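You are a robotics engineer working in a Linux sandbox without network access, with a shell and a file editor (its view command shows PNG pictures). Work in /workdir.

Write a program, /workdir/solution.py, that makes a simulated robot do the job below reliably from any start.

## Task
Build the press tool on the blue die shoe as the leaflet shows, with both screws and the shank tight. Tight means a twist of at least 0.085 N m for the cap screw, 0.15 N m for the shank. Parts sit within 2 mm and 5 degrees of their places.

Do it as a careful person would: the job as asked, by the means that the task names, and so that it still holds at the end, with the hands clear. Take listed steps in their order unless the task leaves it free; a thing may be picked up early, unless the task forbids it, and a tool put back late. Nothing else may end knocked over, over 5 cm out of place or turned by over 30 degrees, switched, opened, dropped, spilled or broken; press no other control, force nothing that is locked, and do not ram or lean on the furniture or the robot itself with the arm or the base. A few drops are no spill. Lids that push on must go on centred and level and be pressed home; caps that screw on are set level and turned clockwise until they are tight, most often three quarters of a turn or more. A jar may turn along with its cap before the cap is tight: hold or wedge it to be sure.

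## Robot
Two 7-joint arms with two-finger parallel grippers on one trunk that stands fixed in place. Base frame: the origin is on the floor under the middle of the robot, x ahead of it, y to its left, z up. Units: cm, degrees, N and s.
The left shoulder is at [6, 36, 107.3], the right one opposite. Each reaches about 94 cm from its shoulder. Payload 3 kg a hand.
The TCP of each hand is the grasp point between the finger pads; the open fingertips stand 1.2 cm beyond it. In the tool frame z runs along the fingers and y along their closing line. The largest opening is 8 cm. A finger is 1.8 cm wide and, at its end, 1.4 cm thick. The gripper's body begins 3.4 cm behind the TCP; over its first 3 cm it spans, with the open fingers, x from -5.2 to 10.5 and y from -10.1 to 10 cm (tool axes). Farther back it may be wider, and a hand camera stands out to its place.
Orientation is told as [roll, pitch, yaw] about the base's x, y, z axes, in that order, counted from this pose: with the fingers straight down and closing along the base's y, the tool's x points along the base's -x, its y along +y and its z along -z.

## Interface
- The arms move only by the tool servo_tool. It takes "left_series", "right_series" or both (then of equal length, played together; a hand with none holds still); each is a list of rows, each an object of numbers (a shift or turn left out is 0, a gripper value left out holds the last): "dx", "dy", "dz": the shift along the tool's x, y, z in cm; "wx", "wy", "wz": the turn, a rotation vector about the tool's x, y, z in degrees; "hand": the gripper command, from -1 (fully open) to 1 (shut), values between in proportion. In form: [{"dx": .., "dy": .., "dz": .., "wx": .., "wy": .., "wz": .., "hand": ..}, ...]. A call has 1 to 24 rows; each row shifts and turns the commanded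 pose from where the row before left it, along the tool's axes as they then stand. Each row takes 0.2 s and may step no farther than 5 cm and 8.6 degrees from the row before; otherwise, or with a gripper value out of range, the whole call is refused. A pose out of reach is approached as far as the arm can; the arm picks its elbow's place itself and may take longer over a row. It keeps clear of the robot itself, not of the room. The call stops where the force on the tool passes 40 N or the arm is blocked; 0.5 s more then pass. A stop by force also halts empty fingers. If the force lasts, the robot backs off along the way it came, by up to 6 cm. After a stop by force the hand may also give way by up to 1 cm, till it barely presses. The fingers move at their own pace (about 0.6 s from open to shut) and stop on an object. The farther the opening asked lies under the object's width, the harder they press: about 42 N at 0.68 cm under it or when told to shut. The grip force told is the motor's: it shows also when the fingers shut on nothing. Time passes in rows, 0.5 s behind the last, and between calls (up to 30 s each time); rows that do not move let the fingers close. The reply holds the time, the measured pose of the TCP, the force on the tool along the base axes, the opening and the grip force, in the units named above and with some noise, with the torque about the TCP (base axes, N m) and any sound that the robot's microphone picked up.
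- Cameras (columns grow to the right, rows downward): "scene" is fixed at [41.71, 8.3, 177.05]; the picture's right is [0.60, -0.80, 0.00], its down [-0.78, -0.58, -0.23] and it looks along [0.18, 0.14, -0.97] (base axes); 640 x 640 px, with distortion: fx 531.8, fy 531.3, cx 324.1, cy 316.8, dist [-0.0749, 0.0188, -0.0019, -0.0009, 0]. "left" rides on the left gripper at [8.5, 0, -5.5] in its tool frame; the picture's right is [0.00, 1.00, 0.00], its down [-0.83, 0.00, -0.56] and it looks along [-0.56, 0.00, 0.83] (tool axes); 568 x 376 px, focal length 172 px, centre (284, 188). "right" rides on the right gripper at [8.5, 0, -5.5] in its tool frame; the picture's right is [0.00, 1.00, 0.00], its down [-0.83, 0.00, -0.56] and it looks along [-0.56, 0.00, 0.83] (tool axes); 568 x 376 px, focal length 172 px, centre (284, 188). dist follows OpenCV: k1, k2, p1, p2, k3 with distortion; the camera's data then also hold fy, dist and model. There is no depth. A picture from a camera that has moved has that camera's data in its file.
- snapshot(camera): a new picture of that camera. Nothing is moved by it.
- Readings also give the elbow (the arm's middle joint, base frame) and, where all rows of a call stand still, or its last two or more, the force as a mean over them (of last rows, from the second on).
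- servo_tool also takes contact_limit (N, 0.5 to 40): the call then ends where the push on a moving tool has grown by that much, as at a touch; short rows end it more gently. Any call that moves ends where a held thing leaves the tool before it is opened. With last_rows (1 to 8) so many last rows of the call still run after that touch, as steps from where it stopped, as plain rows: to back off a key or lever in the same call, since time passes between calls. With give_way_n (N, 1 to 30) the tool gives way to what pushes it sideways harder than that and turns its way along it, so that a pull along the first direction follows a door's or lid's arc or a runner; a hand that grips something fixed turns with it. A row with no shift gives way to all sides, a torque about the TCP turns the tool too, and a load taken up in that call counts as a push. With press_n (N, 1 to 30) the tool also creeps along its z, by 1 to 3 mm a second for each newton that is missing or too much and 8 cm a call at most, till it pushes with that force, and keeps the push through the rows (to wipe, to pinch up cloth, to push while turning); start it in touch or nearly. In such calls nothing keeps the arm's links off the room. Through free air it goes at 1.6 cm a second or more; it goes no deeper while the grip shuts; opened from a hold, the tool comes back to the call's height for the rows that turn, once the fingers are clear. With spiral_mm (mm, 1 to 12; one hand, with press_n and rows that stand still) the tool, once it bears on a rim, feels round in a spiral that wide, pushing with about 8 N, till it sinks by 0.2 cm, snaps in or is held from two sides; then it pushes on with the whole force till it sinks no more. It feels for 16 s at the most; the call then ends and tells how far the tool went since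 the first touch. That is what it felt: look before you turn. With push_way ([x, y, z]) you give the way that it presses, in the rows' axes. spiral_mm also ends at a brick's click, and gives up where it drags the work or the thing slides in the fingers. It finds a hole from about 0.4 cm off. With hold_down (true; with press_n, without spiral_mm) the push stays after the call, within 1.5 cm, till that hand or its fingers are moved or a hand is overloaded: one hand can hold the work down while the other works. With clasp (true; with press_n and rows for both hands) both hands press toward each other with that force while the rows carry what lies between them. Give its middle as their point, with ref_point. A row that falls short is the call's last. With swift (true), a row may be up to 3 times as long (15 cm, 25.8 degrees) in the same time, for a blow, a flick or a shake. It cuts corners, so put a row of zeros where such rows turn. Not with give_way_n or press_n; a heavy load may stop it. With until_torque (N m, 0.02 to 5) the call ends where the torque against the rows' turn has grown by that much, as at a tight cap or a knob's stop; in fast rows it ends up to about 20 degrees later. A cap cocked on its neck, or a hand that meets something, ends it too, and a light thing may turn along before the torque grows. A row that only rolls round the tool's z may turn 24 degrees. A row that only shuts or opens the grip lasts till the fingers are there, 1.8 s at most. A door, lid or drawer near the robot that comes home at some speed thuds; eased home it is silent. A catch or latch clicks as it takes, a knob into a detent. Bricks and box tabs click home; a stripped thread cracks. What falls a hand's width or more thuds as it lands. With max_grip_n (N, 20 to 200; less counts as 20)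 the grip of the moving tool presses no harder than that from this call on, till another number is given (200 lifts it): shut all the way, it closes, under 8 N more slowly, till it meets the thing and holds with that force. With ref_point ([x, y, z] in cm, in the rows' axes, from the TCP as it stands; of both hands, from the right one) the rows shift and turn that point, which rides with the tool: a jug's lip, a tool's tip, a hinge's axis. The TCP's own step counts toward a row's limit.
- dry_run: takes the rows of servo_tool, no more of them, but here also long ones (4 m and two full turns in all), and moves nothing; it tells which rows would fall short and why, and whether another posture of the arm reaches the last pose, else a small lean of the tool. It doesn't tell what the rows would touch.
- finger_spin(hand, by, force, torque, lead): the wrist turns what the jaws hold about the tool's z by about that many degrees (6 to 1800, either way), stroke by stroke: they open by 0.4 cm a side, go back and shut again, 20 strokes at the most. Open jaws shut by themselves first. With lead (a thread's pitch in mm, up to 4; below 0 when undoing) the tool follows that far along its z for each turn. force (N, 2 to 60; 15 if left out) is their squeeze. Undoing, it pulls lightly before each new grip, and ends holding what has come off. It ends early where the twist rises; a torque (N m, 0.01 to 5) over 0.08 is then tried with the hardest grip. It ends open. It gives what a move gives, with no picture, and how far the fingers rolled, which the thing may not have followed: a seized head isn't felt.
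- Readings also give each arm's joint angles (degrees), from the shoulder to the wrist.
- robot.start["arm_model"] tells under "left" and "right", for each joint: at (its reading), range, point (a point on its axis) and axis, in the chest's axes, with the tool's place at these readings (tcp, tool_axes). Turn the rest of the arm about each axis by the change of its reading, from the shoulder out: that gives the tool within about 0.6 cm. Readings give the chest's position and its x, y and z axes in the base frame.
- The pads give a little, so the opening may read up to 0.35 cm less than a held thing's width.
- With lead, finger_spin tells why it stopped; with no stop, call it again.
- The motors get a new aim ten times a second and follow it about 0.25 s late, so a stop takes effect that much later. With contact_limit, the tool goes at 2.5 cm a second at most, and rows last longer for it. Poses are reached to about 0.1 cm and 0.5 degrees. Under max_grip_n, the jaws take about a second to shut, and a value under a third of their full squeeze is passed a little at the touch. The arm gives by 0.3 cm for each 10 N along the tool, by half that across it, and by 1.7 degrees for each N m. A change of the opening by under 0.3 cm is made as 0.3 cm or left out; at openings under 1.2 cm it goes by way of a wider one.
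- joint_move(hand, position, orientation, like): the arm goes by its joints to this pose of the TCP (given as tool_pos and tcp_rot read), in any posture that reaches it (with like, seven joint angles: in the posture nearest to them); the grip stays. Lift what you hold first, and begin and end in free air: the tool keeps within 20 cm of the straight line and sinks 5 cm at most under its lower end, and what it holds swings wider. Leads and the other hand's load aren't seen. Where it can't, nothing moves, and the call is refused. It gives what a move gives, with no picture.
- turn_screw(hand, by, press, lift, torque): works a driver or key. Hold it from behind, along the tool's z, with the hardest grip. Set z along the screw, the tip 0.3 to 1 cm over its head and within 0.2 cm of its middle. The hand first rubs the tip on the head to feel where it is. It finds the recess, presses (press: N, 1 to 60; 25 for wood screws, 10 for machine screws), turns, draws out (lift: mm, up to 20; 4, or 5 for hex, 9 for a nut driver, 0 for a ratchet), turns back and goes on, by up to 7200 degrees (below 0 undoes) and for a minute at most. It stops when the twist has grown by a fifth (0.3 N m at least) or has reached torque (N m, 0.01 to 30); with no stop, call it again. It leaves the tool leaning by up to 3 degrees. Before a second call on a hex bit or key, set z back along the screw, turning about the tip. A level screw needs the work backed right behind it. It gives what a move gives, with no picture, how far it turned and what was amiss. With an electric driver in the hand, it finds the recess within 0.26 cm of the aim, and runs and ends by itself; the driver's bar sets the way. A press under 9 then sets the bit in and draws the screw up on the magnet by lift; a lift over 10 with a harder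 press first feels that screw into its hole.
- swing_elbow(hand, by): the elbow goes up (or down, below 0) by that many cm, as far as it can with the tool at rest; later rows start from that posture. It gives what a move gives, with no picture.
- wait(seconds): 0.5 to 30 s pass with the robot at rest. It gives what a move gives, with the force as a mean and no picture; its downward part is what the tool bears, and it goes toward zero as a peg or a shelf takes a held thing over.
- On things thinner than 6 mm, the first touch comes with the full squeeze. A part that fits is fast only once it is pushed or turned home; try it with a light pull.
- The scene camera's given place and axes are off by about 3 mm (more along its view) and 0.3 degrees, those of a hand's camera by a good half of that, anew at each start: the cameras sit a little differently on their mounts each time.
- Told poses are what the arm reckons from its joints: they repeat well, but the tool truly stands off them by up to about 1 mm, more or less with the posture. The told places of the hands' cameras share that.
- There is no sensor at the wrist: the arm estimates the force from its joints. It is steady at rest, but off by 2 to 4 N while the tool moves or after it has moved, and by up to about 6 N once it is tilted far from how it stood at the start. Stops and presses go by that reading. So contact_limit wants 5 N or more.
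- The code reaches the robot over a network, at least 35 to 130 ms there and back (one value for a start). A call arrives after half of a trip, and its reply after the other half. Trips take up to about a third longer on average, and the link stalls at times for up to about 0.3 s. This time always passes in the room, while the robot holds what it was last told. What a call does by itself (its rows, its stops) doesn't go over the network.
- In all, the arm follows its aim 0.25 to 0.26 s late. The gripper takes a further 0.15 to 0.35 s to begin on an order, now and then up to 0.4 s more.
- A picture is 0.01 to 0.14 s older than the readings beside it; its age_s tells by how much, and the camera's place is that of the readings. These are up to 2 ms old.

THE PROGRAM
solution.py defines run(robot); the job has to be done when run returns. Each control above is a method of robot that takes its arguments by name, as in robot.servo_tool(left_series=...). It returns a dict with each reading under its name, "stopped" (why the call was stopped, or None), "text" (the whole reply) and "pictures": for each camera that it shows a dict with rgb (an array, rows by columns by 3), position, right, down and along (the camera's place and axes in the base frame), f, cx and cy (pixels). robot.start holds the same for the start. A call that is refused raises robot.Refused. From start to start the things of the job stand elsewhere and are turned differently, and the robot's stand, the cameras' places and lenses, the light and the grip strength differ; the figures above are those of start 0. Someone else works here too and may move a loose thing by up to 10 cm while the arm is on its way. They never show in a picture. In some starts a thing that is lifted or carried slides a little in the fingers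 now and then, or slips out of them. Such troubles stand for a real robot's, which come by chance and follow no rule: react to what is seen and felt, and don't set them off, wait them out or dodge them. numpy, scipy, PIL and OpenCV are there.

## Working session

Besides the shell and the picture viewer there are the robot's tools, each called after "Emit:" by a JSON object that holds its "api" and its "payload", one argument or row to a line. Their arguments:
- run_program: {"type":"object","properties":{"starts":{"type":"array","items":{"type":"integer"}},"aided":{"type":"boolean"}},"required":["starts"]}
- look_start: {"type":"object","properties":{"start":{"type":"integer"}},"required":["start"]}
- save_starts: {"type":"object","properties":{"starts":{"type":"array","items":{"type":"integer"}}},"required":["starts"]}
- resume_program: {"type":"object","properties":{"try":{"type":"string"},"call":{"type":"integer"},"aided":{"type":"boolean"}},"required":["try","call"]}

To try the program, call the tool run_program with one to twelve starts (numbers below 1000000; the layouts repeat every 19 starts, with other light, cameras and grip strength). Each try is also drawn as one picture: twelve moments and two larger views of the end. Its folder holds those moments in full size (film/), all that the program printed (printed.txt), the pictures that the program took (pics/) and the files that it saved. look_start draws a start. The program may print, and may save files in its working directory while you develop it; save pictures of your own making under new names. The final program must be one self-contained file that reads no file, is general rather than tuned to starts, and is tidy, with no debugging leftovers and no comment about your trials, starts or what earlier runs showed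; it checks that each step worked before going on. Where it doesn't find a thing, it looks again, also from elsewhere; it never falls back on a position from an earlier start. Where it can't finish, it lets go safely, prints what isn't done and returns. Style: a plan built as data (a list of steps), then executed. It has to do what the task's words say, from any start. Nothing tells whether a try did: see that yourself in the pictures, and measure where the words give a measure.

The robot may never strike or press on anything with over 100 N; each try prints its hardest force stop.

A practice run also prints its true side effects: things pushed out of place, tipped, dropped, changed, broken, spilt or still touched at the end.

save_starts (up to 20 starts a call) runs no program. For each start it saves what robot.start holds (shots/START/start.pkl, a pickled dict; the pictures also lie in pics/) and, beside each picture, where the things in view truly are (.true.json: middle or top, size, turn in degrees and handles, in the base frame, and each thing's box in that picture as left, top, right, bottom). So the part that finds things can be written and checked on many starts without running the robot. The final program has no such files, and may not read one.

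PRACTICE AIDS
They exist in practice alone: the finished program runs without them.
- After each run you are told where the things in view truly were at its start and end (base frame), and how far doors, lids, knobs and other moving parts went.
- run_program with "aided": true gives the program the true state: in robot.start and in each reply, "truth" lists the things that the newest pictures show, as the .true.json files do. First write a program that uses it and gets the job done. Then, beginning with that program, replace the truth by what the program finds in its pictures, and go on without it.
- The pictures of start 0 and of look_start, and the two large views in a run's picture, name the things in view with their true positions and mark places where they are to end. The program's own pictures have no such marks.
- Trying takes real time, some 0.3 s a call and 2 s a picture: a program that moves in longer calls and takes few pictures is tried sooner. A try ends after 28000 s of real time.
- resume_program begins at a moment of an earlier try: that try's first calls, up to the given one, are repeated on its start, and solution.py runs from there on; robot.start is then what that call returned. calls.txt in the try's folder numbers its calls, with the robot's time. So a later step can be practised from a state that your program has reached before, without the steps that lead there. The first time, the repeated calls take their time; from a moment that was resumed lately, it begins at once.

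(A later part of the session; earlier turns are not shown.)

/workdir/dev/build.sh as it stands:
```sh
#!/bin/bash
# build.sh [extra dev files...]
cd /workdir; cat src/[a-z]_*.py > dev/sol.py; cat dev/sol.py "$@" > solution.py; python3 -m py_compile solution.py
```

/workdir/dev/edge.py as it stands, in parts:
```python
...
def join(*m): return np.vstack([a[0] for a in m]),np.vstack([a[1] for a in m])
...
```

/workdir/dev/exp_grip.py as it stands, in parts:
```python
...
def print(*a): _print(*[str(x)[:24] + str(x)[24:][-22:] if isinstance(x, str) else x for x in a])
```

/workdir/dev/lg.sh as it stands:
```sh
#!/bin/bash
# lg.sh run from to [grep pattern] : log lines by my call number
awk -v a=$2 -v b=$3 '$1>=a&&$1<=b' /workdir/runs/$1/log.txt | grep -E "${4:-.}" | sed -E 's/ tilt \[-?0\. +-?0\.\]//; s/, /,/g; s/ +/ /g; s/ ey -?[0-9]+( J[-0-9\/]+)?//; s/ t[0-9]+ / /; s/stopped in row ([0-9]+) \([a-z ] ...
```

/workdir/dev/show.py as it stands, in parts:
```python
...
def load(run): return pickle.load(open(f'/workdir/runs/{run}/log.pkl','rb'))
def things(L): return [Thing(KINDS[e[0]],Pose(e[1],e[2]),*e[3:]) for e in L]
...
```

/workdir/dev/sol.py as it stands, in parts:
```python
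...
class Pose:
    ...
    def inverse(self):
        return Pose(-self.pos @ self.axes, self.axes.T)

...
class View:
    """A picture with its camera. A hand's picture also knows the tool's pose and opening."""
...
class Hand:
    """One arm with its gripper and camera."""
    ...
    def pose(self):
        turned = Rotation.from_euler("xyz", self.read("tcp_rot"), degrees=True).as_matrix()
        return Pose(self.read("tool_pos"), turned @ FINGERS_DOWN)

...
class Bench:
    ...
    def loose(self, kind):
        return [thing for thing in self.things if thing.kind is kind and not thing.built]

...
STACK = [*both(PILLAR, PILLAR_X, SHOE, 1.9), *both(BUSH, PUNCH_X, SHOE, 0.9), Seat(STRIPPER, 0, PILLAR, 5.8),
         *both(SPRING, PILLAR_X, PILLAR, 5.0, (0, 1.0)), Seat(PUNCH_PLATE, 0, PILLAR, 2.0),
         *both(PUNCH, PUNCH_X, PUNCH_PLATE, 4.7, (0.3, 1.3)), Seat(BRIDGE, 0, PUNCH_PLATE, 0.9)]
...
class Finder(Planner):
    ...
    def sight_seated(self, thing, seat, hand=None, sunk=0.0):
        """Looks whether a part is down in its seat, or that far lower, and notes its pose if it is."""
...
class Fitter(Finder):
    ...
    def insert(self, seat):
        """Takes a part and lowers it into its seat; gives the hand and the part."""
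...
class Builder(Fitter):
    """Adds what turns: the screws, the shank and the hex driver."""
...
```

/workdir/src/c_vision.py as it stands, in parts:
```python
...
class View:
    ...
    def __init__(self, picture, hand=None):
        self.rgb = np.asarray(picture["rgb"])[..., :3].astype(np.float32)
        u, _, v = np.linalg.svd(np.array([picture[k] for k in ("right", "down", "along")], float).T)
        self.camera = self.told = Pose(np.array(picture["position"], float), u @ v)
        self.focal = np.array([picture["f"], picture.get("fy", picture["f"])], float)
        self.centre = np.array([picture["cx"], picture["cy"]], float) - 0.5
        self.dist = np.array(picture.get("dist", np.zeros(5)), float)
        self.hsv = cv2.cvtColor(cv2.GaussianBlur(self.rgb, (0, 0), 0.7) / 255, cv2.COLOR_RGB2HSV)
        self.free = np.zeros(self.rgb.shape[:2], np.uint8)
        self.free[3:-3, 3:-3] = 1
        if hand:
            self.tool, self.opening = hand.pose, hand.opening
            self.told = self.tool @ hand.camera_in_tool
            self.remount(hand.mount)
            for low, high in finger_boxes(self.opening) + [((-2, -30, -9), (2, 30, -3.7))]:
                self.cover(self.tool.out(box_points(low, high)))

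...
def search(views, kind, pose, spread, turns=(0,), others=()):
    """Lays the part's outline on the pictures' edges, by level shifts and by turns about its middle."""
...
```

```bash
cd /workdir; cat > dev/pv.py <<'EOF'
# pv.py run list from to | pv.py run out cols scale crop|- n..  : pictures of a run without log
import json,glob,sys,cv2,numpy as np
F={int(f.split('/')[-1].split('_')[0]):f for f in glob.glob('/workdir/runs/%s/pics/*.json'%sys.argv[1]) if 'true' not in f}
if sys.argv[2]=='list':
    o=[]
    for n in sorted(F):
        if int(sys.argv[3])<=n<=int(sys.argv[4]):
            j=json.load(open(F[n])); p,a,d=(np.array(j[k]) for k in ('position','along','down')); z=.83*a-.56*d; x=-.56*a-.83*d
            o.append('%d%s:%d,%d,%d'%(n,F[n].split('_')[-1][0],*np.round(p-8.5*x+5.5*z)))
    print(' '.join(o))
else:
    cols,sc=int(sys.argv[3]),float(sys.argv[4]); I=[]
    for n in sys.argv[6:]:
        im=cv2.imread(F[int(n)][:-4]+'png')
        if sys.argv[5]!='-': x0,y0,x1,y1=map(int,sys.argv[5].split(',')); im=im[y0:y1,x0:x1]
        im=cv2.resize(im,None,fx=sc,fy=sc,interpolation=cv2.INTER_CUBIC); cv2.putText(im,n,(3,14),0,.5,(0,255,255)); I.append(im)
    I+=[I[0]*0]*(-len(I)%cols); cv2.imwrite(sys.argv[2],np.vstack([np.hstack(I[i:i+cols]) for i in range(0,len(I),cols)]))
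EOF
python3 dev/pv.py 032_start110 list 270 720
```

```text
270l:69,-10,82 273l:69,-10,78 280l:56,-7,89 284l:56,-7,89 292l:56,-7,86 295l:56,-6,86 300l:56,-7,89 303l:56,-7,89 306l:56,-7,89 309l:56,-7,86 312l:56,-7,86 315l:56,-7,86 323r:58,-23,84 326r:58,-23,84 329r:58,-23,84 335r:56,-7,101 338r:56,-6,101 341r:56,-7,101 344r:56,-7,86 347r:56,-7,86 351r:56,-7,86 354r:56,-7,86 357r:56,-7,86 361r:77,-3,84 365r:77,-3,89 368r:77,-3,89 373r:77,-3,78 380r:56,-9,86 383r:56,-9,86 397r:56,-9,86 400r:56,-9,86 404r:48,-30,84 407r:48,-30,82 410r:48,-31,82 414r:48,-30,78 421r:56,-8,87 424r:56,-8,87 449r:56,-8,86 452r:56,-8,86 458r:61,4,85 462r:61,4,86 465r:61,4,86 468r:61,4,79 475r:56,-2,89 479r:56,-2,89 491r:56,-2,86 494r:56,-2,86 497r:56,-2,86 500r:56,-2,86 504r:56,-2,86 507r:56,-2,86 510r:56,-2,86 513r:56,-2,86 516r:56,-2,86 520r:56,-2,89 523r:56,-2,86 526r:56,-2,86 529r:56,-2,84 537r:56,-2,89 540r:56,-2,89 552r:56,-2,86 555r:56,-2,86 559r:56,-2,86 562r:56,-2,86 565r:56,-2,86 568r:56,-2,86 573l:76,14,85 577l:76,14,88 580l:76,14,88 583l:76,14,79 591l:56,-14,89 594l:56,-14,89 606l:56,-14,86 609l:56,-14,86 617r:55,-29,84 621r:55,-29,85 624r:55,-29,85 627r:55,-29,79 634r:56,-8,87 637r:56,-8,87 661r:56,-8,87 664r:56,-8,87 694r:56,-8,86 697r:56,-8,86 700r:56,-8,86 703r:56,-8,86 707r:56,-8,88 710r:56,-8,88 713r:56,-8,88
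```

```bash
cd /workdir; python3 dev/pv.py 032_start110 /tmp/a.png 4 1.5 144,60,424,280 280 284 292 295 309 312 315 323 344 347 351 357 397 400 421 449
```

```text
(no output)
```

View /tmp/a.png

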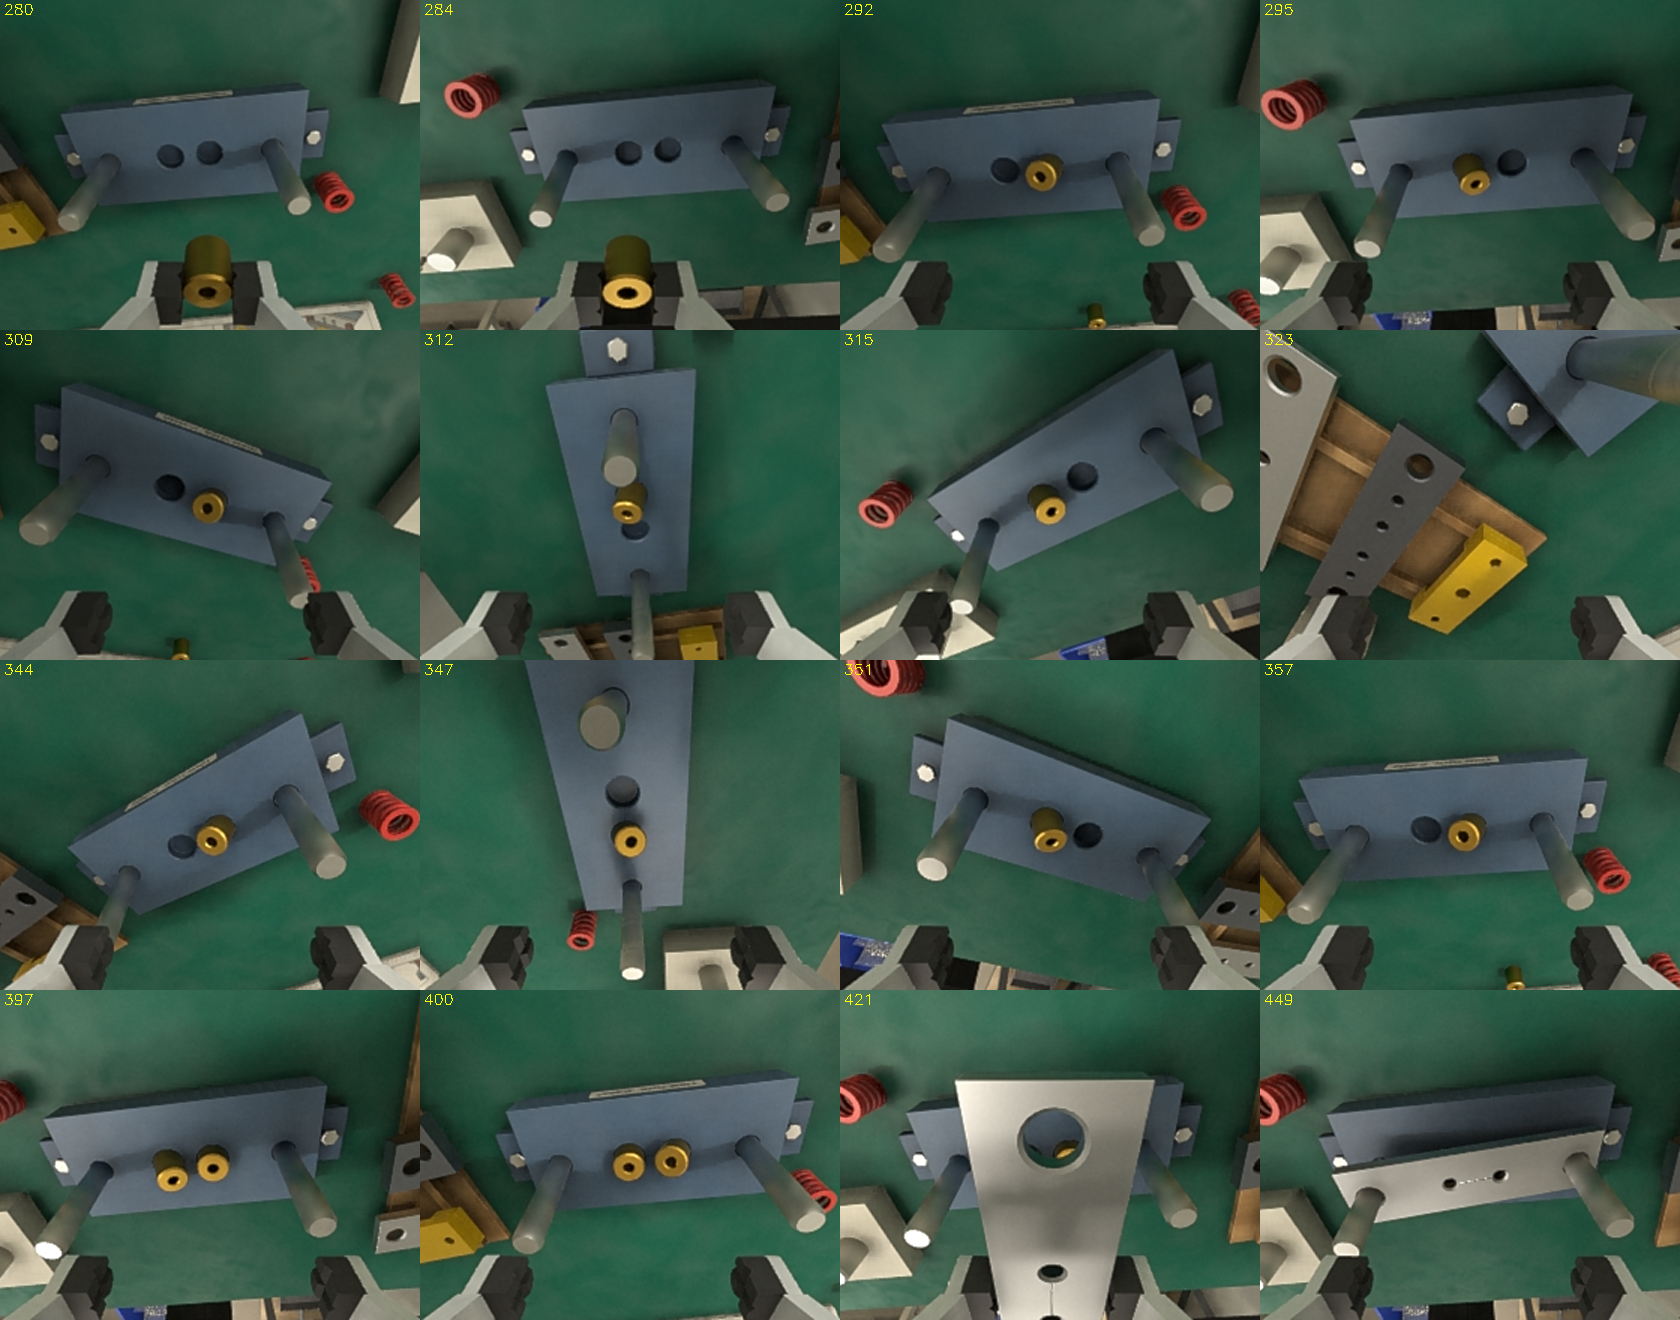

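```bash
cd /workdir; head -8 runs/032_start110/printed.txt | cut -c1-140; dev/build.sh dev/wrap.py
```

```text
put in the left die bush: the left arm did not get there: stopped in row 7 (left hand): the held thing left the tool
put in the left die bush: the left arm did not get there: stopped in row 17 (left hand): the held thing left the tool
put in the left die spring: the die spring is not seen in its place
put in the left die spring: the die spring is not seen in its place
put in the punch plate: the punch plate does not go in
put in the punch plate: the punch plate is not seen in its place
put in the punch plate: the punch plate does not go in
put in the punch plate: the punch plate is not seen in its place
```

Emit:
{"api": "run_program", "payload": {
  "starts": [110,113,115,116,118,119],
  "aided": true
}}

```text
start 110: the program ran to its end; ended at 1487 s after 867 calls; force stops 0; side effects: none; picture: runs/033_start110/film.png
truly, at the start (base frame, cm): guide pillar middle [51.0, 23.5, 79.3], turned -89.0 degrees; die bush middle [77.0, -2.9, 75.1], turned 8.0 degrees; die spring middle [76.1, 13.7, 75.5], turned -78.0 degrees; punch middle [51.1, 19.0, 77.3], turned -89.0 degrees; guide pillar middle [46.2, 23.4, 79.3], turned -89.0 degrees; die bush middle [73.1, 3.8, 75.1], turned 91.0 degrees; die spring middle [61.0, 3.8, 75.5], turned 106.0 degrees; punch middle [46.3, 18.9, 77.3], turned -89.0 degrees; stripper plate middle [47.6, -30.2, 75.8], turned -82.0 degrees; punch plate middle [54.7, -29.2, 76.0], turned -82.0 degrees; clamp bridge middle [61.8, -28.2, 76.3], turned -82.0 degrees; cap screw middle [51.2, 15.0, 76.7], turned -89.0 degrees; cap screw middle [46.4, 14.9, 76.7], turned -89.0 degrees; shank middle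 [48.9, 10.0, 77.6], turned -89.0 degrees; hex driver middle [57.9, -42.5, 80.9], turned -82.0 degrees; wooden rest middle [54.7, -29.2, 74.7], turned -82.0 degrees
truly, at the end (base frame, cm): guide pillar middle [55.9, -1.8, 79.0], turned -124.0 degrees; die spring middle [56.0, -14.2, 80.0], turned -119.0 degrees; guide pillar middle [56.0, -14.2, 79.0], turned -124.0 degrees; stripper plate middle [56.0, -8.0, 78.1], turned -89.0 degrees; punch plate middle [56.0, -8.1, 82.1], turned -89.0 degrees; clamp bridge middle [56.0, -8.0, 83.6], turned -90.0 degrees; cap screw middle [55.9, -4.4, 83.6], turned -136.0 degrees; cap screw middle [56.0, -11.8, 83.6], turned -141.0 degrees; shank middle [56.0, -8.0, 85.6], turned -107.0 degrees; hex driver middle [58.2, -42.1, 80.9], turned -81.0 degrees; driver stand middle [58.1, -42.3, 76.0], turned -82.0 degrees; new wheel middle [55.0, 57.0, 75.6], turned -90.0 degrees; wheel guard middle [60.0, 78.0, 85.6], turned -90.0 degrees; worn wheel middle [60.0, 78.0, 83.0], turned -90.0 degrees; wooden rest middle [54.7, -29.2, 74.7], turned -82.0 degrees
864 The press tool is built.
867 END pi0.1 pi0.0 bu? bu? pl0.0y1 sp0.0 sp0.0 pl0.1y1 pu? pu? br0.0y0 sc0.2 sc0.1 sh0.0

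start 113: the program ran to its end; ended at 1497 s after 893 calls; force stops 0; side effects: none; picture: runs/033_start113/film.png
truly, at the start (base frame, cm): guide pillar middle [64.2, 24.8, 79.3], turned -101.0 degrees; die bush middle [79.3, 5.0, 75.1], turned -60.0 degrees; die spring middle [82.3, -9.5, 75.5], turned 44.0 degrees; punch middle [63.3, 20.3, 77.3], turned -101.0 degrees; guide pillar middle [59.5, 25.7, 79.3], turned -101.0 degrees; die bush middle [78.0, 23.2, 75.1], turned -120.0 degrees; die spring middle [77.8, -2.8, 75.5], turned -82.0 degrees; punch middle [58.6, 21.2, 77.3], turned -101.0 degrees; stripper plate middle [59.7, -34.5, 75.8], turned -86.0 degrees; punch plate middle [66.9, -34.0, 76.0], turned -86.0 degrees; clamp bridge middle [74.1, -33.5, 76.3], turned -86.0 degrees; cap screw middle [62.6, 16.4, 76.7], turned -101.0 degrees; cap screw middle [57.9, 17.3, 76.7], turned -101.0 degrees; shank middle [59.3, 12.0, 77.6], turned -101.0 degrees; wooden rest middle [66.9, -34.0, 74.7], turned -86.0 degrees; white tool block middle [60.4, 17.9, 75.3], turned -101.0 degrees
truly, at the end (base frame, cm): guide pillar middle [71.1, -14.2, 79.0], turned -79.0 degrees; die spring middle [71.0, -14.2, 80.0], turned -67.0 degrees; guide pillar middle [70.9, -1.8, 79.0], turned -124.0 degrees; die spring middle [71.0, -1.8, 80.0], turned -24.0 degrees; stripper plate middle [71.0, -8.0, 78.1], turned -89.0 degrees; punch plate middle [71.0, -8.0, 82.1], turned -90.0 degrees; clamp bridge middle [71.0, -8.0, 83.6], turned -90.0 degrees; cap screw middle [71.0, -4.3, 83.6], turned -159.0 degrees; cap screw middle [71.0, -11.7, 83.6], turned -160.0 degrees; shank middle [71.0, -8.0, 85.6], turned -107.0 degrees; new wheel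 middle [70.0, 57.0, 75.6], turned -90.0 degrees; wooden rest middle [66.9, -34.0, 74.7], turned -86.0 degrees; wheel guard middle [75.0, 78.0, 85.6], turned -90.0 degrees; hex driver middle [83.9, -28.6, 80.9], turned -83.0 degrees; worn wheel middle [75.0, 78.0, 83.0], turned -90.0 degrees; driver stand middle [83.9, -28.4, 76.0], turned -84.0 degrees
256 put in the left die spring: the right arm did not get there: stopped in row 4 (right hand): the held thing left the tool
890 The press tool is built.
893 END pi0.1 pi0.1 bu? bu? pl0.0y1 sp0.0 sp0.0 pl0.0y0 pu? pu? br0.0y0 sc0.0 sc0.0 sh0.0

start 115: the program ran to its end; ended at 1499 s after 882 calls; force stops 0; side effects: none; picture: runs/033_start115/film.png
truly, at the start (base frame, cm): guide pillar middle [66.1, 29.0, 79.3], turned -104.0 degrees; die bush middle [61.9, 40.3, 75.1], turned 64.0 degrees; die spring middle [81.5, 27.1, 75.5], turned -108.0 degrees; punch middle [65.0, 24.6, 77.3], turned -104.0 degrees; guide pillar middle [61.5, 30.2, 79.3], turned -104.0 degrees; die bush middle [47.6, 0.9, 75.1], turned 65.0 degrees; die spring middle [51.7, 9.4, 75.5], turned -118.0 degrees; punch middle [60.4, 25.8, 77.3], turned -104.0 degrees; stripper plate middle [48.8, -33.4, 75.8], turned -84.0 degrees; punch plate middle [56.0, -32.6, 76.0], turned -84.0 degrees; clamp bridge middle [63.1, -31.9, 76.3], turned -84.0 degrees; cap screw middle [64.0, 20.7, 76.7], turned -104.0 degrees; cap screw middle [59.4, 21.9, 76.7], turned -104.0 degrees; shank middle [60.5, 16.5, 77.6], turned -104.0 degrees; hex driver middle [68.8, -16.2, 80.9], turned -128.0 degrees; white tool block middle [61.9, 22.3, 75.3], turned -104.0 degrees
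truly, at the end (base frame, cm): guide pillar middle [61.0, 3.2, 79.0], turned -124.0 degrees; die bush middle [61.0, -1.5, 76.6], turned 16.0 degrees; die spring middle [61.0, -9.2, 80.0], turned -137.0 degrees; punch middle [61.0, -4.5, 80.7], turned -124.0 degrees; guide pillar middle [61.0, -9.2, 79.0], turned -124.0 degrees; die bush middle [61.0, -4.5, 76.6], turned 55.0 degrees; die spring middle [61.0, 3.2, 80.0], turned -135.0 degrees; punch middle [61.0, -1.5, 80.7], turned -132.0 degrees; stripper plate middle [61.0, -3.0, 78.1], turned -90.0 degrees; punch plate middle [61.0, -3.0, 82.1], turned -90.0 degrees; clamp bridge middle [61.0, -3.0, 83.6], turned -91.0 degrees; cap screw middle [61.0, -6.7, 83.6], turned -160.0 degrees; shank middle [61.0, -3.0, 85.6], turned -118.0 degrees; new wheel middle [60.0, 62.0, 75.6], turned -90.0 degrees; wooden rest middle [55.9, -32.6, 74.7], turned -84.0 degrees; wheel guard middle [65.0, 83.0, 85.6], turned -90.0 degrees
131 put in the left die bush: the die bush is no longer where it was
879 The press tool is built.
882 END pi0.0 pi0.0 bu0.0 bu0.0 pl0.0y0 sp0.0 sp0.0 pl0.0y0 pu0.0 pu0.0 br0.0y-1 sc0.0 sc0.0 sh0.0

start 116: the program ran to its end; ended at 1563 s after 930 calls; force stops 0; side effects: none; picture: runs/033_start116/film.png
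truly, at the start (base frame, cm): guide pillar middle [73.9, 20.8, 79.3], turned -84.0 degrees; die bush middle [82.3, 20.9, 75.1], turned -146.0 degrees; die spring middle [84.7, -5.3, 75.5], turned -151.0 degrees; punch middle [74.4, 16.3, 77.3], turned -84.0 degrees; guide pillar middle [69.2, 20.3, 79.3], turned -84.0 degrees; die bush middle [62.9, -7.8, 75.1], turned -120.0 degrees; die spring middle [84.7, -20.7, 75.5], turned 178.0 degrees; punch middle [69.6, 15.8, 77.3], turned -84.0 degrees; stripper plate middle [59.1, -36.8, 75.8], turned -84.0 degrees; punch plate middle [66.3, -36.1, 76.0], turned -84.0 degrees; clamp bridge middle [73.4, -35.3, 76.3], turned -84.0 degrees; cap screw middle [74.8, 12.4, 76.7], turned -84.0 degrees; cap screw middle [70.1, 11.9, 76.7], turned -84.0 degrees; shank middle [73.0, 7.1, 77.6], turned -84.0 degrees; wooden rest middle [66.3, -36.1, 74.7], turned -84.0 degrees; hex driver middle [84.8, -43.1, 80.9], turned -53.0 degrees
truly, at the end (base frame, cm): guide pillar middle [71.0, -6.8, 79.0], turned -124.0 degrees; die spring middle [71.0, -6.8, 80.0], turned 98.0 degrees; guide pillar middle [71.0, -19.2, 79.0], turned -79.0 degrees; die spring middle [71.0, -19.2, 80.0], turned -143.0 degrees; stripper plate middle [71.0, -13.0, 78.1], turned -90.0 degrees; punch plate middle [71.0, -13.0, 82.1], turned -90.0 degrees; clamp bridge middle [71.0, -13.0, 83.6], turned -90.0 degrees; cap screw middle [71.0, -9.3, 83.6], turned -134.0 degrees; cap screw middle [71.0, -16.7, 83.6], turned -133.0 degrees; shank middle [71.0, -13.0, 85.6], turned -76.0 degrees; new wheel middle [70.0, 52.0, 75.6], turned -90.0 degrees; wheel guard middle [75.0, 73.0, 85.6], turned -90.0 degrees; hex driver middle [84.6, -42.9, 80.9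], turned -53.0 degrees; worn wheel middle [75.0, 73.0, 83.0], turned -90.0 degrees; wooden rest middle [66.3, -36.0, 74.7], turned -84.0 degrees; driver stand middle [84.8, -42.9, 76.0], turned -53.0 degrees
927 The press tool is built.
930 END pi0.0 pi0.0 bu? bu? pl0.0y0 sp0.0 sp0.0 pl0.0y0 pu? pu? br0.0y0 sc0.0 sc0.0 sh0.0

start 118: the program ran to its end; ended at 1551 s after 917 calls; force stops 0; side effects: none; picture: runs/033_start118/film.png
truly, at the start (base frame, cm): guide pillar middle [56.9, 23.2, 79.3], turned -80.0 degrees; die bush middle [77.5, 27.1, 75.1], turned -74.0 degrees; die spring middle [48.8, -8.2, 75.5], turned 117.0 degrees; punch middle [57.6, 18.8, 77.3], turned -80.0 degrees; guide pillar middle [52.1, 22.4, 79.3], turned -80.0 degrees; die bush middle [53.6, -15.6, 75.1], turned 5.0 degrees; die spring middle [68.9, 15.6, 75.5], turned -125.0 degrees; punch middle [52.9, 18.0, 77.3], turned -80.0 degrees; stripper plate middle [56.1, -33.9, 75.8], turned -80.0 degrees; punch plate middle [63.2, -32.7, 76.0], turned -80.0 degrees; clamp bridge middle [70.3, -31.5, 76.3], turned -80.0 degrees; cap screw middle [58.3, 14.9, 76.7], turned -80.0 degrees; cap screw middle [53.5, 14.1, 76.7], turned -80.0 degrees; shank middle [56.7, 9.5, 77.6], turned -80.0 degrees; white tool block middle [55.7, 15.4, 75.3], turned -80.0 degrees; hex driver middle [73.2, -47.1, 80.9], turned -76.0 degrees
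truly, at the end (base frame, cm): guide pillar middle [66.0, -6.9, 79.0], turned -124.0 degrees; die spring middle [66.0, -6.8, 80.0], turned 128.0 degrees; guide pillar middle [66.1, -19.3, 79.0], turned -124.0 degrees; die spring middle [66.2, -19.2, 80.0], turned -126.0 degrees; stripper plate middle [66.1, -13.0, 78.1], turned -90.0 degrees; punch plate middle [66.1, -13.1, 82.1], turned -89.0 degrees; clamp bridge middle [66.2, -13.1, 83.6], turned -89.0 degrees; cap screw middle [66.1, -9.4, 83.6], turned -134.0 degrees; cap screw middle [66.2, -16.8, 83.6], turned -140.0 degrees; shank middle [66.2, -13.1, 85.6], turned -87.0 degrees; hex driver middle [73.4, -46.8, 80.9], turned -76.0 degrees; wheel guard middle [70.0, 73.0, 85.6], turned -90.0 degrees; new wheel middle [65.0, 52.0, 75.6], turned -90.0 degrees; worn wheel middle [70.0, 73.0, 83.0], turned -90.0 degrees; driver stand middle [73.3, -47.0, 76.0], turned -76.0 degrees; wooden rest middle [63.2, -32.7, 74.7], turned -80.0 degrees
871 square up the tool: the bridge does not sit truly over the die shoe
914 The press tool is built.
917 END pi0.1 pi0.1/2 bu? bu? pl0.1y0 sp0.0 sp0.2 pl0.1y1 pu? pu? br0.2y1 sc0.1 sc0.2 sh0.2

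start 119: the program ran to its end; ended at 1595 s after 968 calls; force stops 0; side effects: none; picture: runs/033_start119/film.png
truly, at the start (base frame, cm): guide pillar middle [65.5, 29.1, 79.3], turned -103.0 degrees; die bush middle [61.5, 5.3, 75.1], turned -152.0 degrees; die spring middle [73.7, 21.7, 75.5], turned 176.0 degrees; punch middle [64.5, 24.7, 77.3], turned -103.0 degrees; guide pillar middle [60.8, 30.2, 79.3], turned -103.0 degrees; die bush middle [57.9, 0.0, 75.1], turned -81.0 degrees; die spring middle [88.5, 13.6, 75.5], turned 107.0 degrees; punch middle [59.8, 25.8, 77.3], turned -103.0 degrees; stripper plate middle [61.3, -13.4, 75.8], turned -116.0 degrees; punch plate middle [67.8, -16.6, 76.0], turned -116.0 degrees; clamp bridge middle [74.3, -19.7, 76.3], turned -116.0 degrees; cap screw middle [63.6, 20.8, 76.7], turned -103.0 degrees; cap screw middle [58.9, 21.9, 76.7], turned -103.0 degrees; shank middle [60.1, 16.5, 77.6], turned -103.0 degrees; wooden rest middle [67.8, -16.6, 74.7], turned -116.0 degrees; white tool block middle [61.4, 22.3, 75.3], turned -103.0 degrees
truly, at the end (base frame, cm): guide pillar middle [71.0, 13.1, 79.0], turned -101.0 degrees; die spring middle [70.9, 0.8, 80.0], turned 166.0 degrees; guide pillar middle [71.0, 0.8, 79.0], turned -124.0 degrees; die spring middle [71.1, 13.2, 80.0], turned 6.0 degrees; stripper plate middle [71.0, 7.0, 78.1], turned -90.0 degrees; punch plate middle [71.0, 6.9, 82.1], turned -90.0 degrees; clamp bridge middle [71.0, 7.0, 83.6], turned -90.0 degrees; cap screw middle [71.0, 3.2, 83.6], turned -142.0 degrees; cap screw middle [71.0, 10.6, 83.6], turned -146.0 degrees; shank middle [71.0, 7.0, 85.6], turned -114.0 degrees; wooden rest middle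 [67.8, -16.6, 74.7], turned -116.0 degrees; hex driver middle [86.2, -22.1, 80.9], turned -82.0 degrees; new wheel middle [70.0, 72.0, 75.6], turned -90.0 degrees; driver stand middle [86.3, -22.1, 76.0], turned -82.0 degrees
66 fetch each far die spring: the left arm did not get there: stopped in row 6 (left hand): the held thing left the tool
965 The press tool is built.
968 END pi0.1 pi0.0 bu? bu? pl0.0y0 sp0.1 sp0.1 pl0.1y0 pu? pu? br0.0y0 sc0.1 sc0.1 sh0.0
```

```bash
cd /workdir; cat dev/show.py | head -30; python3 - <<'EOF'
import glob,re,collections,numpy as np
D=collections.defaultdict(list)
for f in sorted(glob.glob('/workdir/runs/0[23]*/log.txt')):
    if f<'/workdir/runs/026': continue
    for l in open(f):
        m=re.search(r'^(\d+) t\d+ fit sight_seated<(\w+) ([a-z ]+) \[.*moved \[(.*?)\] sup ([\d.]+)(.*)',l)
        if m and m[2]!='relocate': D[m[3]+' '+m[2]].append((float(m[4].split()[2]),float(m[5]),f[14:-8],m[1],m[6]))
for k,v in D.items():
    z=np.array([x[0] for x in v]); s=np.array([x[1] for x in v])
    print(k,len(v),'dz',np.round(np.percentile(z,[0,5,50,95,100]),2),'sup',np.round(np.percentile(s,[0,5,50]),2))
    for x in v:
        if x[0]>.16 or x[1]<.45: print('     ',*x)
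EOF
```

```text
# show.py run out cols scale crop(l,t,r,b or -) [raw] n n n ...   : logged views with fits drawn
import sys, pickle, cv2, numpy as np
sys.path.insert(0,'/workdir/dev'); import sol
from sol import *
KINDS={k.name:k for k in vars(sol).values() if isinstance(k,Kind)}
def load(run): return pickle.load(open(f'/workdir/runs/{run}/log.pkl','rb'))
def things(L): return [Thing(KINDS[e[0]],Pose(e[1],e[2]),*e[3:]) for e in L]
def view(d,n):
    e=d['views'][n]; rgb=cv2.imdecode(e['png'],1); ax=e['told'][1]
    v=View(dict(rgb=rgb,position=e['told'][0],right=ax[:,0],down=ax[:,1],along=ax[:,2],f=e['focal'][0],fy=e['focal'][1],cx=e['centre'][0]+.5,cy=e['centre'][1]+.5,dist=e['dist']))
    v.camera=Pose(*e['cam']); v.free=cv2.imdecode(e['free'],0); v.tool=e['tool'] and Pose(*e['tool']); v.opening=e['opening']; v.truth=e['truth']; v.n=n
    return v
if __name__=='__main__':
    run,out,cols,sc,crop=sys.argv[1:6]; ns=sys.argv[6:]; raw=ns[0]=='raw'; ns=ns[raw:]; cols=int(cols); sc=float(sc)
    D={}; ims=[]
    for n in ns:
        r,n=(n.split(':') if ':' in n else (run,n)); n=int(n); d=D.setdefault(r,None) or load(r); D[r]=d
        v=view(d,n); l,t,rr,b=(0,0,v.rgb.shape[1],v.rgb.shape[0]) if crop=='-' else map(int,crop.split(','))
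        im=cv2.resize(v.rgb[t:b,l:rr].astype(np.uint8),None,fx=sc,fy=sc,interpolation=cv2.INTER_CUBIC)
        for f in d['fits']:
            if n==f['n'][-1] and not raw and f['kind'] in KINDS:
                p,_=seen_outline(v,KINDS[f['kind']],Pose(*f['pose']),things(f.get('others',[])))
                if len(p):
                  for q,s in zip(v.project(p),v.shows(p)):
                    cv2.circle(im,tuple(np.round(((q+.5-[l,t])*sc-.5)*16).astype(int).tolist()),16,(255,0,255) if s else (0,200,255),-1,cv2.LINE_AA,4)
        cv2.putText(im,f'{r[-8:]} {n}',(3,14),0,.5,(255,255,0)); ims.append(im)
    h=max(i.shape[0] for i in ims); w=max(i.shape[1] for i in ims); M=np.zeros((h*((len(ims)+cols-1)//cols),w*cols,3),np.uint8)
    for j,im in enumerate(ims): M[j//cols*h:j//cols*h+im.shape[0],j%cols*w:j%cols*w+im.shape[1]]=im
    cv2.imwrite(out,M[...,::-1])
die bush fit 102 dz [-0.18 -0.1  -0.03  0.01  0.16] sup [0.36 0.77 0.88]
      -0.18 0.39 031_start44 264  TRUE err [ 1.4   1.49 -0.98] y-35.0 t91
      0.16 0.36 031_start57 184  TRUE err [ 0.1   0.06 -0.14] y-24.0 t10
stripper plate fit 56 dz [-0.06 -0.02  0.02  0.42  0.43] sup [0.77 0.78 0.93]
      0.41 0.78 029_start49 448  TRUE err [5.75 8.22 2.61] y-34.0 t61
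      0.42 0.77 029_start49 463  TRUE err [5.76 8.21 2.62] y-34.0 t61
      0.42 0.78 029_start49 545  TRUE err [5.71 8.25 2.62] y-34.0 t61
      0.42 0.78 029_start49 560  TRUE err [5.69 8.26 2.62] y-34.0 t61
      0.38 0.79 029_start49 589  TRUE err [5.72 8.25 2.58] y-34.0 t61
      0.39 0.79 029_start49 617  TRUE err [5.72 8.24 2.59] y-34.0 t61
      0.43 0.77 029_start49 697  TRUE err [5.59 8.24 2.63] y-34.0 t61
      0.39 0.79 029_start49 761  TRUE err [5.67 8.25 2.59] y-34.0 t61
die spring fit 97 dz [-0.09 -0.    0.06  0.15  0.25] sup [0.49 0.84 0.96]
      0.17 0.99 029_start56 319  TRUE err [0.01 0.05 0.17] y-12.0 t0
      0.25 0.9 033_start118 326  TRUE err [ 0.06 -0.06  0.25] y-126.0 t0
punch plate fit 54 dz [-0.01  0.01  0.05  0.4   0.44] sup [0.16 0.19 0.89]
      0.44 0.2 027_start44 411  TRUE err [ 0.08 -0.05  2.54] y-89.0 t0
      0.39 0.18 027_start44 465  TRUE err [-0.01 -0.07  2.49] y-90.0 t0
      0.43 0.19 027_start44 515  TRUE err [-0.04  0.06  2.53] y-90.0 t0
      0.38 0.16 027_start44 569  TRUE err [-0.02 -0.05  2.48] y-90.0 t0
      0.38 0.2 027_start44 626  TRUE err [-0.03 -0.07  2.48] y-90.0 t0
      0.42 0.16 027_start44 677  TRUE err [-0.04 -0.    2.52] y-90.0 t0
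      0.16 0.32 029_start54 406  TRUE err [-0.02 -0.96 -1.84] y-90.0 t0
punch fit 85 dz [-0.08 -0.05  0.    0.05  0.11] sup [0.54 0.71 0.85]
clamp bridge fit 39 dz [-0.01  0.01  0.07  0.13  0.16] sup [0.43 0.84 0.89]
      0.0 0.43 031_start58 530  TRUE err [0.05 0.01 0.  ] y-98.0 t0
cap screw fit 81 dz [-0.15 -0.07 -0.02  0.06  0.46] sup [0.49 0.64 0.85]
      0.44 0.71 031_start60 859  TRUE err [-0.08  0.08  0.44] y-137.0 t0
      0.44 0.7 031_start60 959  TRUE err [-0.07  0.1   0.44] y-137.0 t0
      0.46 0.62 031_start60 1014  TRUE err [-0.06  0.08  0.46] y-137.0 t0
cap screw run_down 78 dz [-0.07 -0.03  0.03  0.12  0.27] sup [0.54 0.74 0.87]
      0.18 0.59 027_start41 1026  TRUE err [0.17 0.14 0.13] y-144.0 t0
      0.27 0.71 027_start41 1057  TRUE err [ 0.1  -0.02  0.22] y-113.0 t0
      0.22 0.82 031_start58 706  TRUE err [ 0.08 -0.08  0.17] y-135.0 t0
shank fit 36 dz [-0.01  0.03  0.09  0.15  0.16] sup [0.73 0.76 0.87]
shank run_down 36 dz [-0.01  0.03  0.09  0.14  0.16] sup [0.64 0.7  0.84]
```

```bash
cd /workdir; cat > dev/replay.py <<'EOF'
import sys,json,glob; sys.path.insert(0,'/workdir/dev')
from show import *
np.set_printoptions(precision=2,suppress=True,linewidth=200)
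S=pickle.load(open('/workdir/shots/0/start.pkl','rb'))
class R: start=S
def pic(run,n,mounts,opening=8.):
    f,=[f for f in glob.glob('/workdir/runs/%s/pics/%03d_*.json'%(run,n)) if 'true' not in f]; j=json.load(open(f)); j['rgb']=cv2.imread(f[:-4]+'png')[...,::-1]
    side=f.split('_')[-1][:-5]; h=Hand(R,side)
    class H: camera_in_tool=h.camera_in_tool; pose=View(j).told@h.camera_in_tool.inverse(); mount=mounts[side=='right']
    H.opening=opening; v=View(j,H); v.n=n; return v
def bench(run,step):
    st=[s for s in load(run)['steps'] if s['name']==step][0]; b=Builder(R); b.things=things(st['things']); b.shoe=b.things[0]; b.mounts=st['mounts']; return b
EOF
cat > /tmp/t.py <<'EOF'
import sys; sys.path.insert(0,'/workdir/dev')
from replay import *
import sol
o=sol.refine
def r(views,kind,pose,slack,*a,**k):
    p,s=o(views,kind,pose,slack,*a,**k)
    if sys._getframe(1).f_code.co_name=='sight_seated':
        q,t=o(views,kind,pose,(.1,.1,.4,4,4,slack[5]),p,*a[1:])
        print(kind.name,[v.n for v in views],p.pos-pose.pos,'%.2f'%s,'| free',q.pos-pose.pos,'tilt %.1f %.2f'%(q.tilt,t),end=' ')
    return p,s
sol.refine=r
for seat,L in ((2,[(292,295),(354,357),(397,400)]),(4,[(449,452)]),(5,[(491,494),(497,500),(513,516),(552,555),(559,562),(565,568)]),(6,[(606,609)])):
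  for ns in L:
    s=STACK[seat]; b=bench('033_start110','put in %s'%s); b.look_around=lambda *a:[pic('032_start110',n,b.mounts) for n in ns]
    print(b.sight_seated(b.loose(s.kind)[0],s,1))
EOF
python3 /tmp/t.py; grep -h "sight_seated<fit die spring" runs/0{26,27,28,29,31,33}*/log.txt | grep -E "sup 0.[4-7]" | cut -c1-200
```

```text
die bush [292, 295] [-0.01 -0.   -0.09] 0.49 | free [-0.05 -0.   -0.2 ] tilt 3.5 0.42 True
die bush [354, 357] [0.   0.   0.11] 0.52 | free [0.04 0.03 0.14] tilt 2.3 0.51 True
die bush [397, 400] [ 0.   -0.01 -0.14] 0.42 | free [ 0.01 -0.09 -0.18] tilt 5.0 0.74 True
stripper plate [449, 452] [-0.06 -0.07  0.08] 0.45 | free [-0.02 -0.01  0.11] tilt 4.4 0.60 True
die spring [491, 494] [ 0.   -0.04  0.82] 0.64 | free [-0.05 -0.03  0.99] tilt 3.0 0.89 False
die spring [497, 500] [ 0.   -0.04  0.79] 0.68 | free [-0.03 -0.01  0.94] tilt 3.3 0.83 False
die spring [513, 516] [-0.01 -0.04  0.88] 0.67 | free [-0.05 -0.03  0.99] tilt 2.7 0.89 False
die spring [552, 555] [-0.   -0.04  0.32] 0.43 | free [-0.   -0.08  0.27] tilt 3.8 0.74 False
die spring [559, 562] [-0.01 -0.04  0.41] 0.39 | free [-0.03 -0.08  0.39] tilt 3.7 0.81 False
die spring [565, 568] [-0.   -0.05  0.84] 0.45 | free [-0.01 -0.12  0.94] tilt 3.3 0.77 False
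die spring [606, 609] [ 0.   -0.06 -0.2 ] 0.73 | free [ 0.05 -0.07 -0.24] tilt 1.5 0.87 True
281 t465 fit sight_seated<fit die spring [278, 281] [60.98 -6.79 78.51] yaw -90.0 tilt [0. 0.] moved [-0.   -0.01  0.01] sup 0.51 TRUE err [-0.12  0.01  2.11] y-104.0 t0
320 t531 fit sight_seated<fit die spring [317, 320] [ 60.99 -19.2   78.41] yaw -90.2 tilt [0. 0.] moved [-0.    0.02 -0.09] sup 0.49 TRUE err [-0.01 -0.    2.01] y7.0 t0
```

```bash
cd /workdir; python3 - <<'EOF'
import glob,re,collections,numpy as np
D=collections.defaultdict(list)
for f in sorted(glob.glob('/workdir/runs/0[123]*/log.txt')):
    if f<'/workdir/runs/023': continue
    for l in open(f):
        m=re.search(r'^(\d+) t\d+ fit (sight_seated<\w+|sight<sight_built|sight_leaning<sight_seated) ([a-z ]+) \[.*moved \[(.*?)\] sup ([\d.]+)(.*)',l)
        if not m: continue
        e=re.search(r'err \[(.*?)\] y\S+ t(\d+)',m[6])
        good=not e or (np.abs(np.array(e[1].split(),float)).max()<.3 and int(e[2])%180 in (0,1,2,178,179))
        D[m[3]+' '+m[2].replace('sight_seated<','')[:8],good].append(float(m[5]))
for k,g in sorted(D):
    if g: print(k,len(D[k,g]),np.sort(D[k,g])[:8],'| bad',np.sort(D.get((k,False),[]))[::-1][:8])
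EOF
```

```text
cap screw fit 97 [0.47 0.53 0.56 0.64 0.67 0.68 0.69 0.7 ] | bad [0.71 0.7  0.62 0.49]
cap screw relocate 1 [0.76] | bad [0.74 0.62 0.5 ]
cap screw run_down 98 [0.54 0.59 0.66 0.66 0.71 0.71 0.74 0.74] | bad []
clamp bridge fit 49 [0.43 0.77 0.84 0.85 0.85 0.85 0.85 0.85] | bad []
clamp bridge relocate 1 [0.45] | bad [0.31 0.28 0.25]
clamp bridge sight<si 936 [0.2  0.2  0.21 0.21 0.22 0.22 0.24 0.32] | bad []
die bush fit 120 [0.74 0.75 0.77 0.77 0.77 0.78 0.79 0.8 ] | bad [0.39 0.36]
die bush relocate 1 [0.92] | bad [0.51 0.4  0.39 0.36 0.36 0.35]
die shoe sight<si 1128 [0.51 0.54 0.55 0.57 0.58 0.58 0.59 0.59] | bad []
die spring fit 115 [0.81 0.82 0.83 0.84 0.85 0.85 0.87 0.88] | bad [0.51 0.49]
die spring relocate 1 [1.] | bad []
guide pillar sight_le 121 [0.66 0.66 0.67 0.67 0.68 0.68 0.68 0.69] | bad [0.22 0.21 0.12]
punch fit 105 [0.54 0.56 0.6  0.65 0.65 0.69 0.71 0.71] | bad []
punch plate fit 57 [0.82 0.83 0.85 0.85 0.86 0.86 0.87 0.87] | bad [0.32 0.2  0.2  0.19 0.18 0.16 0.16]
punch plate sight<si 417 [0.49 0.54 0.55 0.55 0.55 0.57 0.58 0.58] | bad []
punch relocate 5 [0.64 0.64 0.73 0.73 0.84] | bad [0.25 0.19 0.16 0.14 0.12]
shank fit 46 [0.73 0.75 0.77 0.79 0.79 0.8  0.8  0.82] | bad []
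shank relocate 4 [0.84 0.85 0.85 0.85] | bad []
shank run_down 46 [0.64 0.64 0.72 0.76 0.76 0.77 0.77 0.79] | bad []
stripper plate fit 58 [0.8  0.88 0.9  0.9  0.9  0.9  0.9  0.91] | bad [0.79 0.79 0.79 0.78 0.78 0.78 0.77 0.77]
```

```bash
cd /workdir; W=190 dev/lg.sh 033_start118 790 920 'STEP|PRINT|clamp bridge|settle|fingers' | cut -c1-180 | sed 's/sight<sight_built //' | head -70
```

```text
797 fingers<tighten_by_hand l [66.26,-12.98,86.68] [0.1,0.0,45.7] F [-0.4,-0.2,-0.3] Tz -0.05 w 2.47 24.0 
807 fingers<tighten_by_hand l [66.2,-12.97,86.71] [0.0,0.1,-162.3] F [1.0,0.6,-0.3] Tz 0.01 w 3.46 0.1 
808 STEP square up the tool
814 fit clamp bridge [811,814] [ 66.02 -13.06 82.7 ] yaw -93.6 moved [-0.19 -0.01 0. ] sup 0.53 TRUE err [ 0.02 -0.06 0. ] y-93.0 t0
817 fingers<square l [66.09,-13.0,84.89] [0.0,0.2,-93.3] F [3.2,1.9,-0.3] Tz -0.11 w 3.61 24.2 
818 settle<square l [66.07,-13.02,84.88] [0.0,0.2,-90.8] F [1.9,0.1,0.2] Tz -0.26 w 3.61 24.0 
819 settle<square l [66.1,-13.0,84.88] [-0.1,0.1,-90.0] F [1.0,-2.0,0.3] Tz -0.37 w 3.61 23.2 
820 settle<square l [66.13,-12.99,84.9] [-0.1,0.1,-89.7] F [0.5,-3.3,0.2] Tz -0.35 w 3.61 23.8 
821 fingers<square l [66.19,-12.91,84.9] [-0.1,0.1,-89.2] F [1.5,-0.7,0.2] Tz -0.12 w 4.9 0.0 
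829 fit clamp bridge [826,829] [ 66.13 -12.96 82.7 ] yaw -91.5 moved [0.11 0.09 0. ] sup 0.43 TRUE err [0.03 0.04 0. ] y-89.0 t0
832 fingers<square l [66.11,-12.95,84.9] [0.1,0.3,-89.6] F [-0.2,-1.0,0.1] Tz -0.05 w 3.61 24.0 
833 settle<square l [66.07,-12.97,84.9] [0.1,0.4,-88.8] F [0.2,1.2,0.2] Tz -0.14 w 3.61 23.2 
834 settle<square l [66.13,-13.12,84.89] [-0.1,0.3,-87.8] F [-0.4,1.4,0.0] Tz -0.09 w 3.61 23.7 
835 settle<square l [66.08,-13.1,84.89] [0.1,0.2,-87.7] F [2.2,-2.2,-0.7] Tz -0.08 w 3.61 23.6 
836 settle<square l [66.08,-13.1,84.89] [0.1,0.2,-87.7] F [2.4,-2.4,-0.5] Tz -0.08 w 3.61 24.5 
837 settle<square l [66.04,-13.09,84.9] [0.3,0.1,-88.3] F [1.9,-3.7,-0.9] Tz -0.05 w 3.61 24.4 
838 settle<square l [66.04,-13.09,84.9] [0.2,0.1,-88.3] F [1.7,-3.5,-1.0] Tz -0.06 w 3.61 24.2 
839 fingers<square l [66.09,-13.0,84.9] [0.2,0.1,-87.8] F [-0.1,-0.9,-1.5] Tz -0.06 w 4.9 0.1 
847 fit clamp bridge [844,847] [ 65.96 -13.02 82.7 ] yaw -88.4 moved [-0.17 -0.06 0. ] sup 0.52 TRUE err [-0.04 0.08 0. ] y-88.0 t0
850 fingers<square l [66.08,-13.0,84.95] [-0.2,0.3,-87.8] F [0.6,-1.2,0.3] Tz -0.14 w 3.61 23.6 
851 settle<square l [66.12,-13.0,84.97] [-0.3,0.3,-88.8] F [-1.7,1.4,1.0] Tz -0.11 w 3.61 24.1 
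852 settle<square l [66.15,-13.02,84.97] [-0.2,0.6,-89.2] F [-1.9,1.5,1.7] Tz -0.13 w 3.61 24.3 
853 settle<square l [66.15,-13.02,84.97] [-0.1,0.6,-89.3] F [-2.9,1.6,2.3] Tz -0.14 w 3.61 24.0 
854 settle<square l [66.2,-13.05,84.95] [-0.2,0.6,-89.3] F [-3.9,2.5,2.3] Tz -0.18 w 3.61 24.1 
855 fingers<square l [66.19,-13.05,84.95] [-0.2,0.6,-89.3] F [-0.5,-0.7,0.5] Tz -0.15 w 4.9 0.0 
863 fit clamp bridge [860,863] [ 66.04 -13.21 82.7 ] yaw -89.3 moved [ 0.08 -0.19 0. ] sup 0.52 TRUE err [-0.06 -0.11 0. ] y-89.0 t0
866 fingers<square l [66.2,-13.02,84.93] [0.1,0.2,-89.3] F [0.4,0.1,1.2] Tz -0.15 w 3.61 24.7 
867 settle<square l [66.21,-13.01,84.93] [0.1,0.2,-89.6] F [-0.5,-1.6,1.3] Tz -0.03 w 3.61 24.1 
868 settle<square l [66.26,-12.96,84.9] [0.0,0.2,-89.8] F [-1.1,-2.5,1.1] Tz -0.09 w 3.61 24.3 
869 settle<square l [66.24,-12.87,84.92] [0.2,0.1,-89.8] F [-0.3,-3.8,0.9] Tz -0.11 w 3.61 23.9 
870 fingers<square l [66.28,-12.79,84.92] [0.1,0.1,-89.9] F [0.6,-0.4,-0.1] Tz -0.07 w 4.9 0.0 
871 PRINT square up the tool: the bridge does not sit truly over the die shoe
878 fit clamp bridge [875,878] [ 66.08 -12.84 82.7 ] yaw -89.8 moved [0.04 0.37 0. ] sup 0.53 TRUE err [-0.12 0.06 0. ] y-90.0 t0
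881 fingers<square l [66.12,-12.8,84.89] [-0.1,0.2,-89.8] F [0.8,0.0,-0.3] Tz 0.07 w 3.61 23.8 
882 settle<square l [66.14,-12.85,84.89] [-0.2,0.4,-89.8] F [-0.4,4.0,0.4] Tz 0.04 w 3.61 23.9 
883 settle<square l [66.09,-13.02,84.89] [-0.1,0.4,-89.7] F [-0.8,3.9,0.2] Tz 0.09 w 3.61 23.9 
884 fingers<square l [66.06,-13.19,84.88] [-0.2,0.4,-89.7] F [-0.5,0.5,-1.1] Tz 0.07 w 4.9 0.2 
892 fit clamp bridge [889,892] [ 65.96 -13.03 82.7 ] yaw -89.8 moved [-0.12 -0.19 0. ] sup 0.48 TRUE err [-0.14 0.07 0. ] y-90.0 t0
895 fingers<square l [66.11,-12.95,84.97] [0.2,0.2,-89.9] F [0.0,1.6,-1.5] Tz -0.15 w 3.57 24.0 
896 settle<square l [66.14,-12.95,84.97] [0.0,0.2,-90.0] F [-1.9,1.9,-0.9] Tz -0.12 w 3.57 24.0 
897 settle<square l [66.16,-12.96,84.98] [-0.1,0.2,-90.0] F [-2.6,2.3,-0.7] Tz -0.13 w 3.57 23.8 
898 settle<square l [66.17,-12.95,84.97] [-0.2,0.2,-90.0] F [-3.2,1.1,-0.9] Tz -0.13 w 3.57 24.0 
899 settle<square l [66.27,-13.0,84.96] [-0.2,0.2,-90.0] F [-3.3,1.3,-1.0] Tz -0.16 w 3.57 24.2 
900 settle<square l [66.24,-12.99,84.95] [0.0,0.2,-90.0] F [-2.0,-1.6,-1.7] Tz -0.16 w 3.57 24.4 
901 settle<square l [66.25,-12.98,84.95] [0.0,0.1,-90.0] F [-2.2,-2.0,-1.8] Tz -0.14 w 3.57 23.6 
902 fingers<square l [66.31,-12.9,84.97] [0.0,0.1,-89.5] F [-0.8,-0.5,-1.8] Tz -0.14 w 4.9 0.0 
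910 fit clamp bridge [907,910] [ 66.1 -13.1 82.7] yaw -89.4 moved [ 0.14 -0.06 0. ] sup 0.48 TRUE err [-0.1 0. 0. ] y-89.0 t0
910 STEP take the hands away
914 PRINT The press tool is built.
917 PRINT END pi0.1 pi0.1/2 bu? bu? pl0.1y0 sp0.0 sp0.2 pl0.1y1 pu? pu? br0.2y1 sc0.1 sc0.2 sh0.2
```

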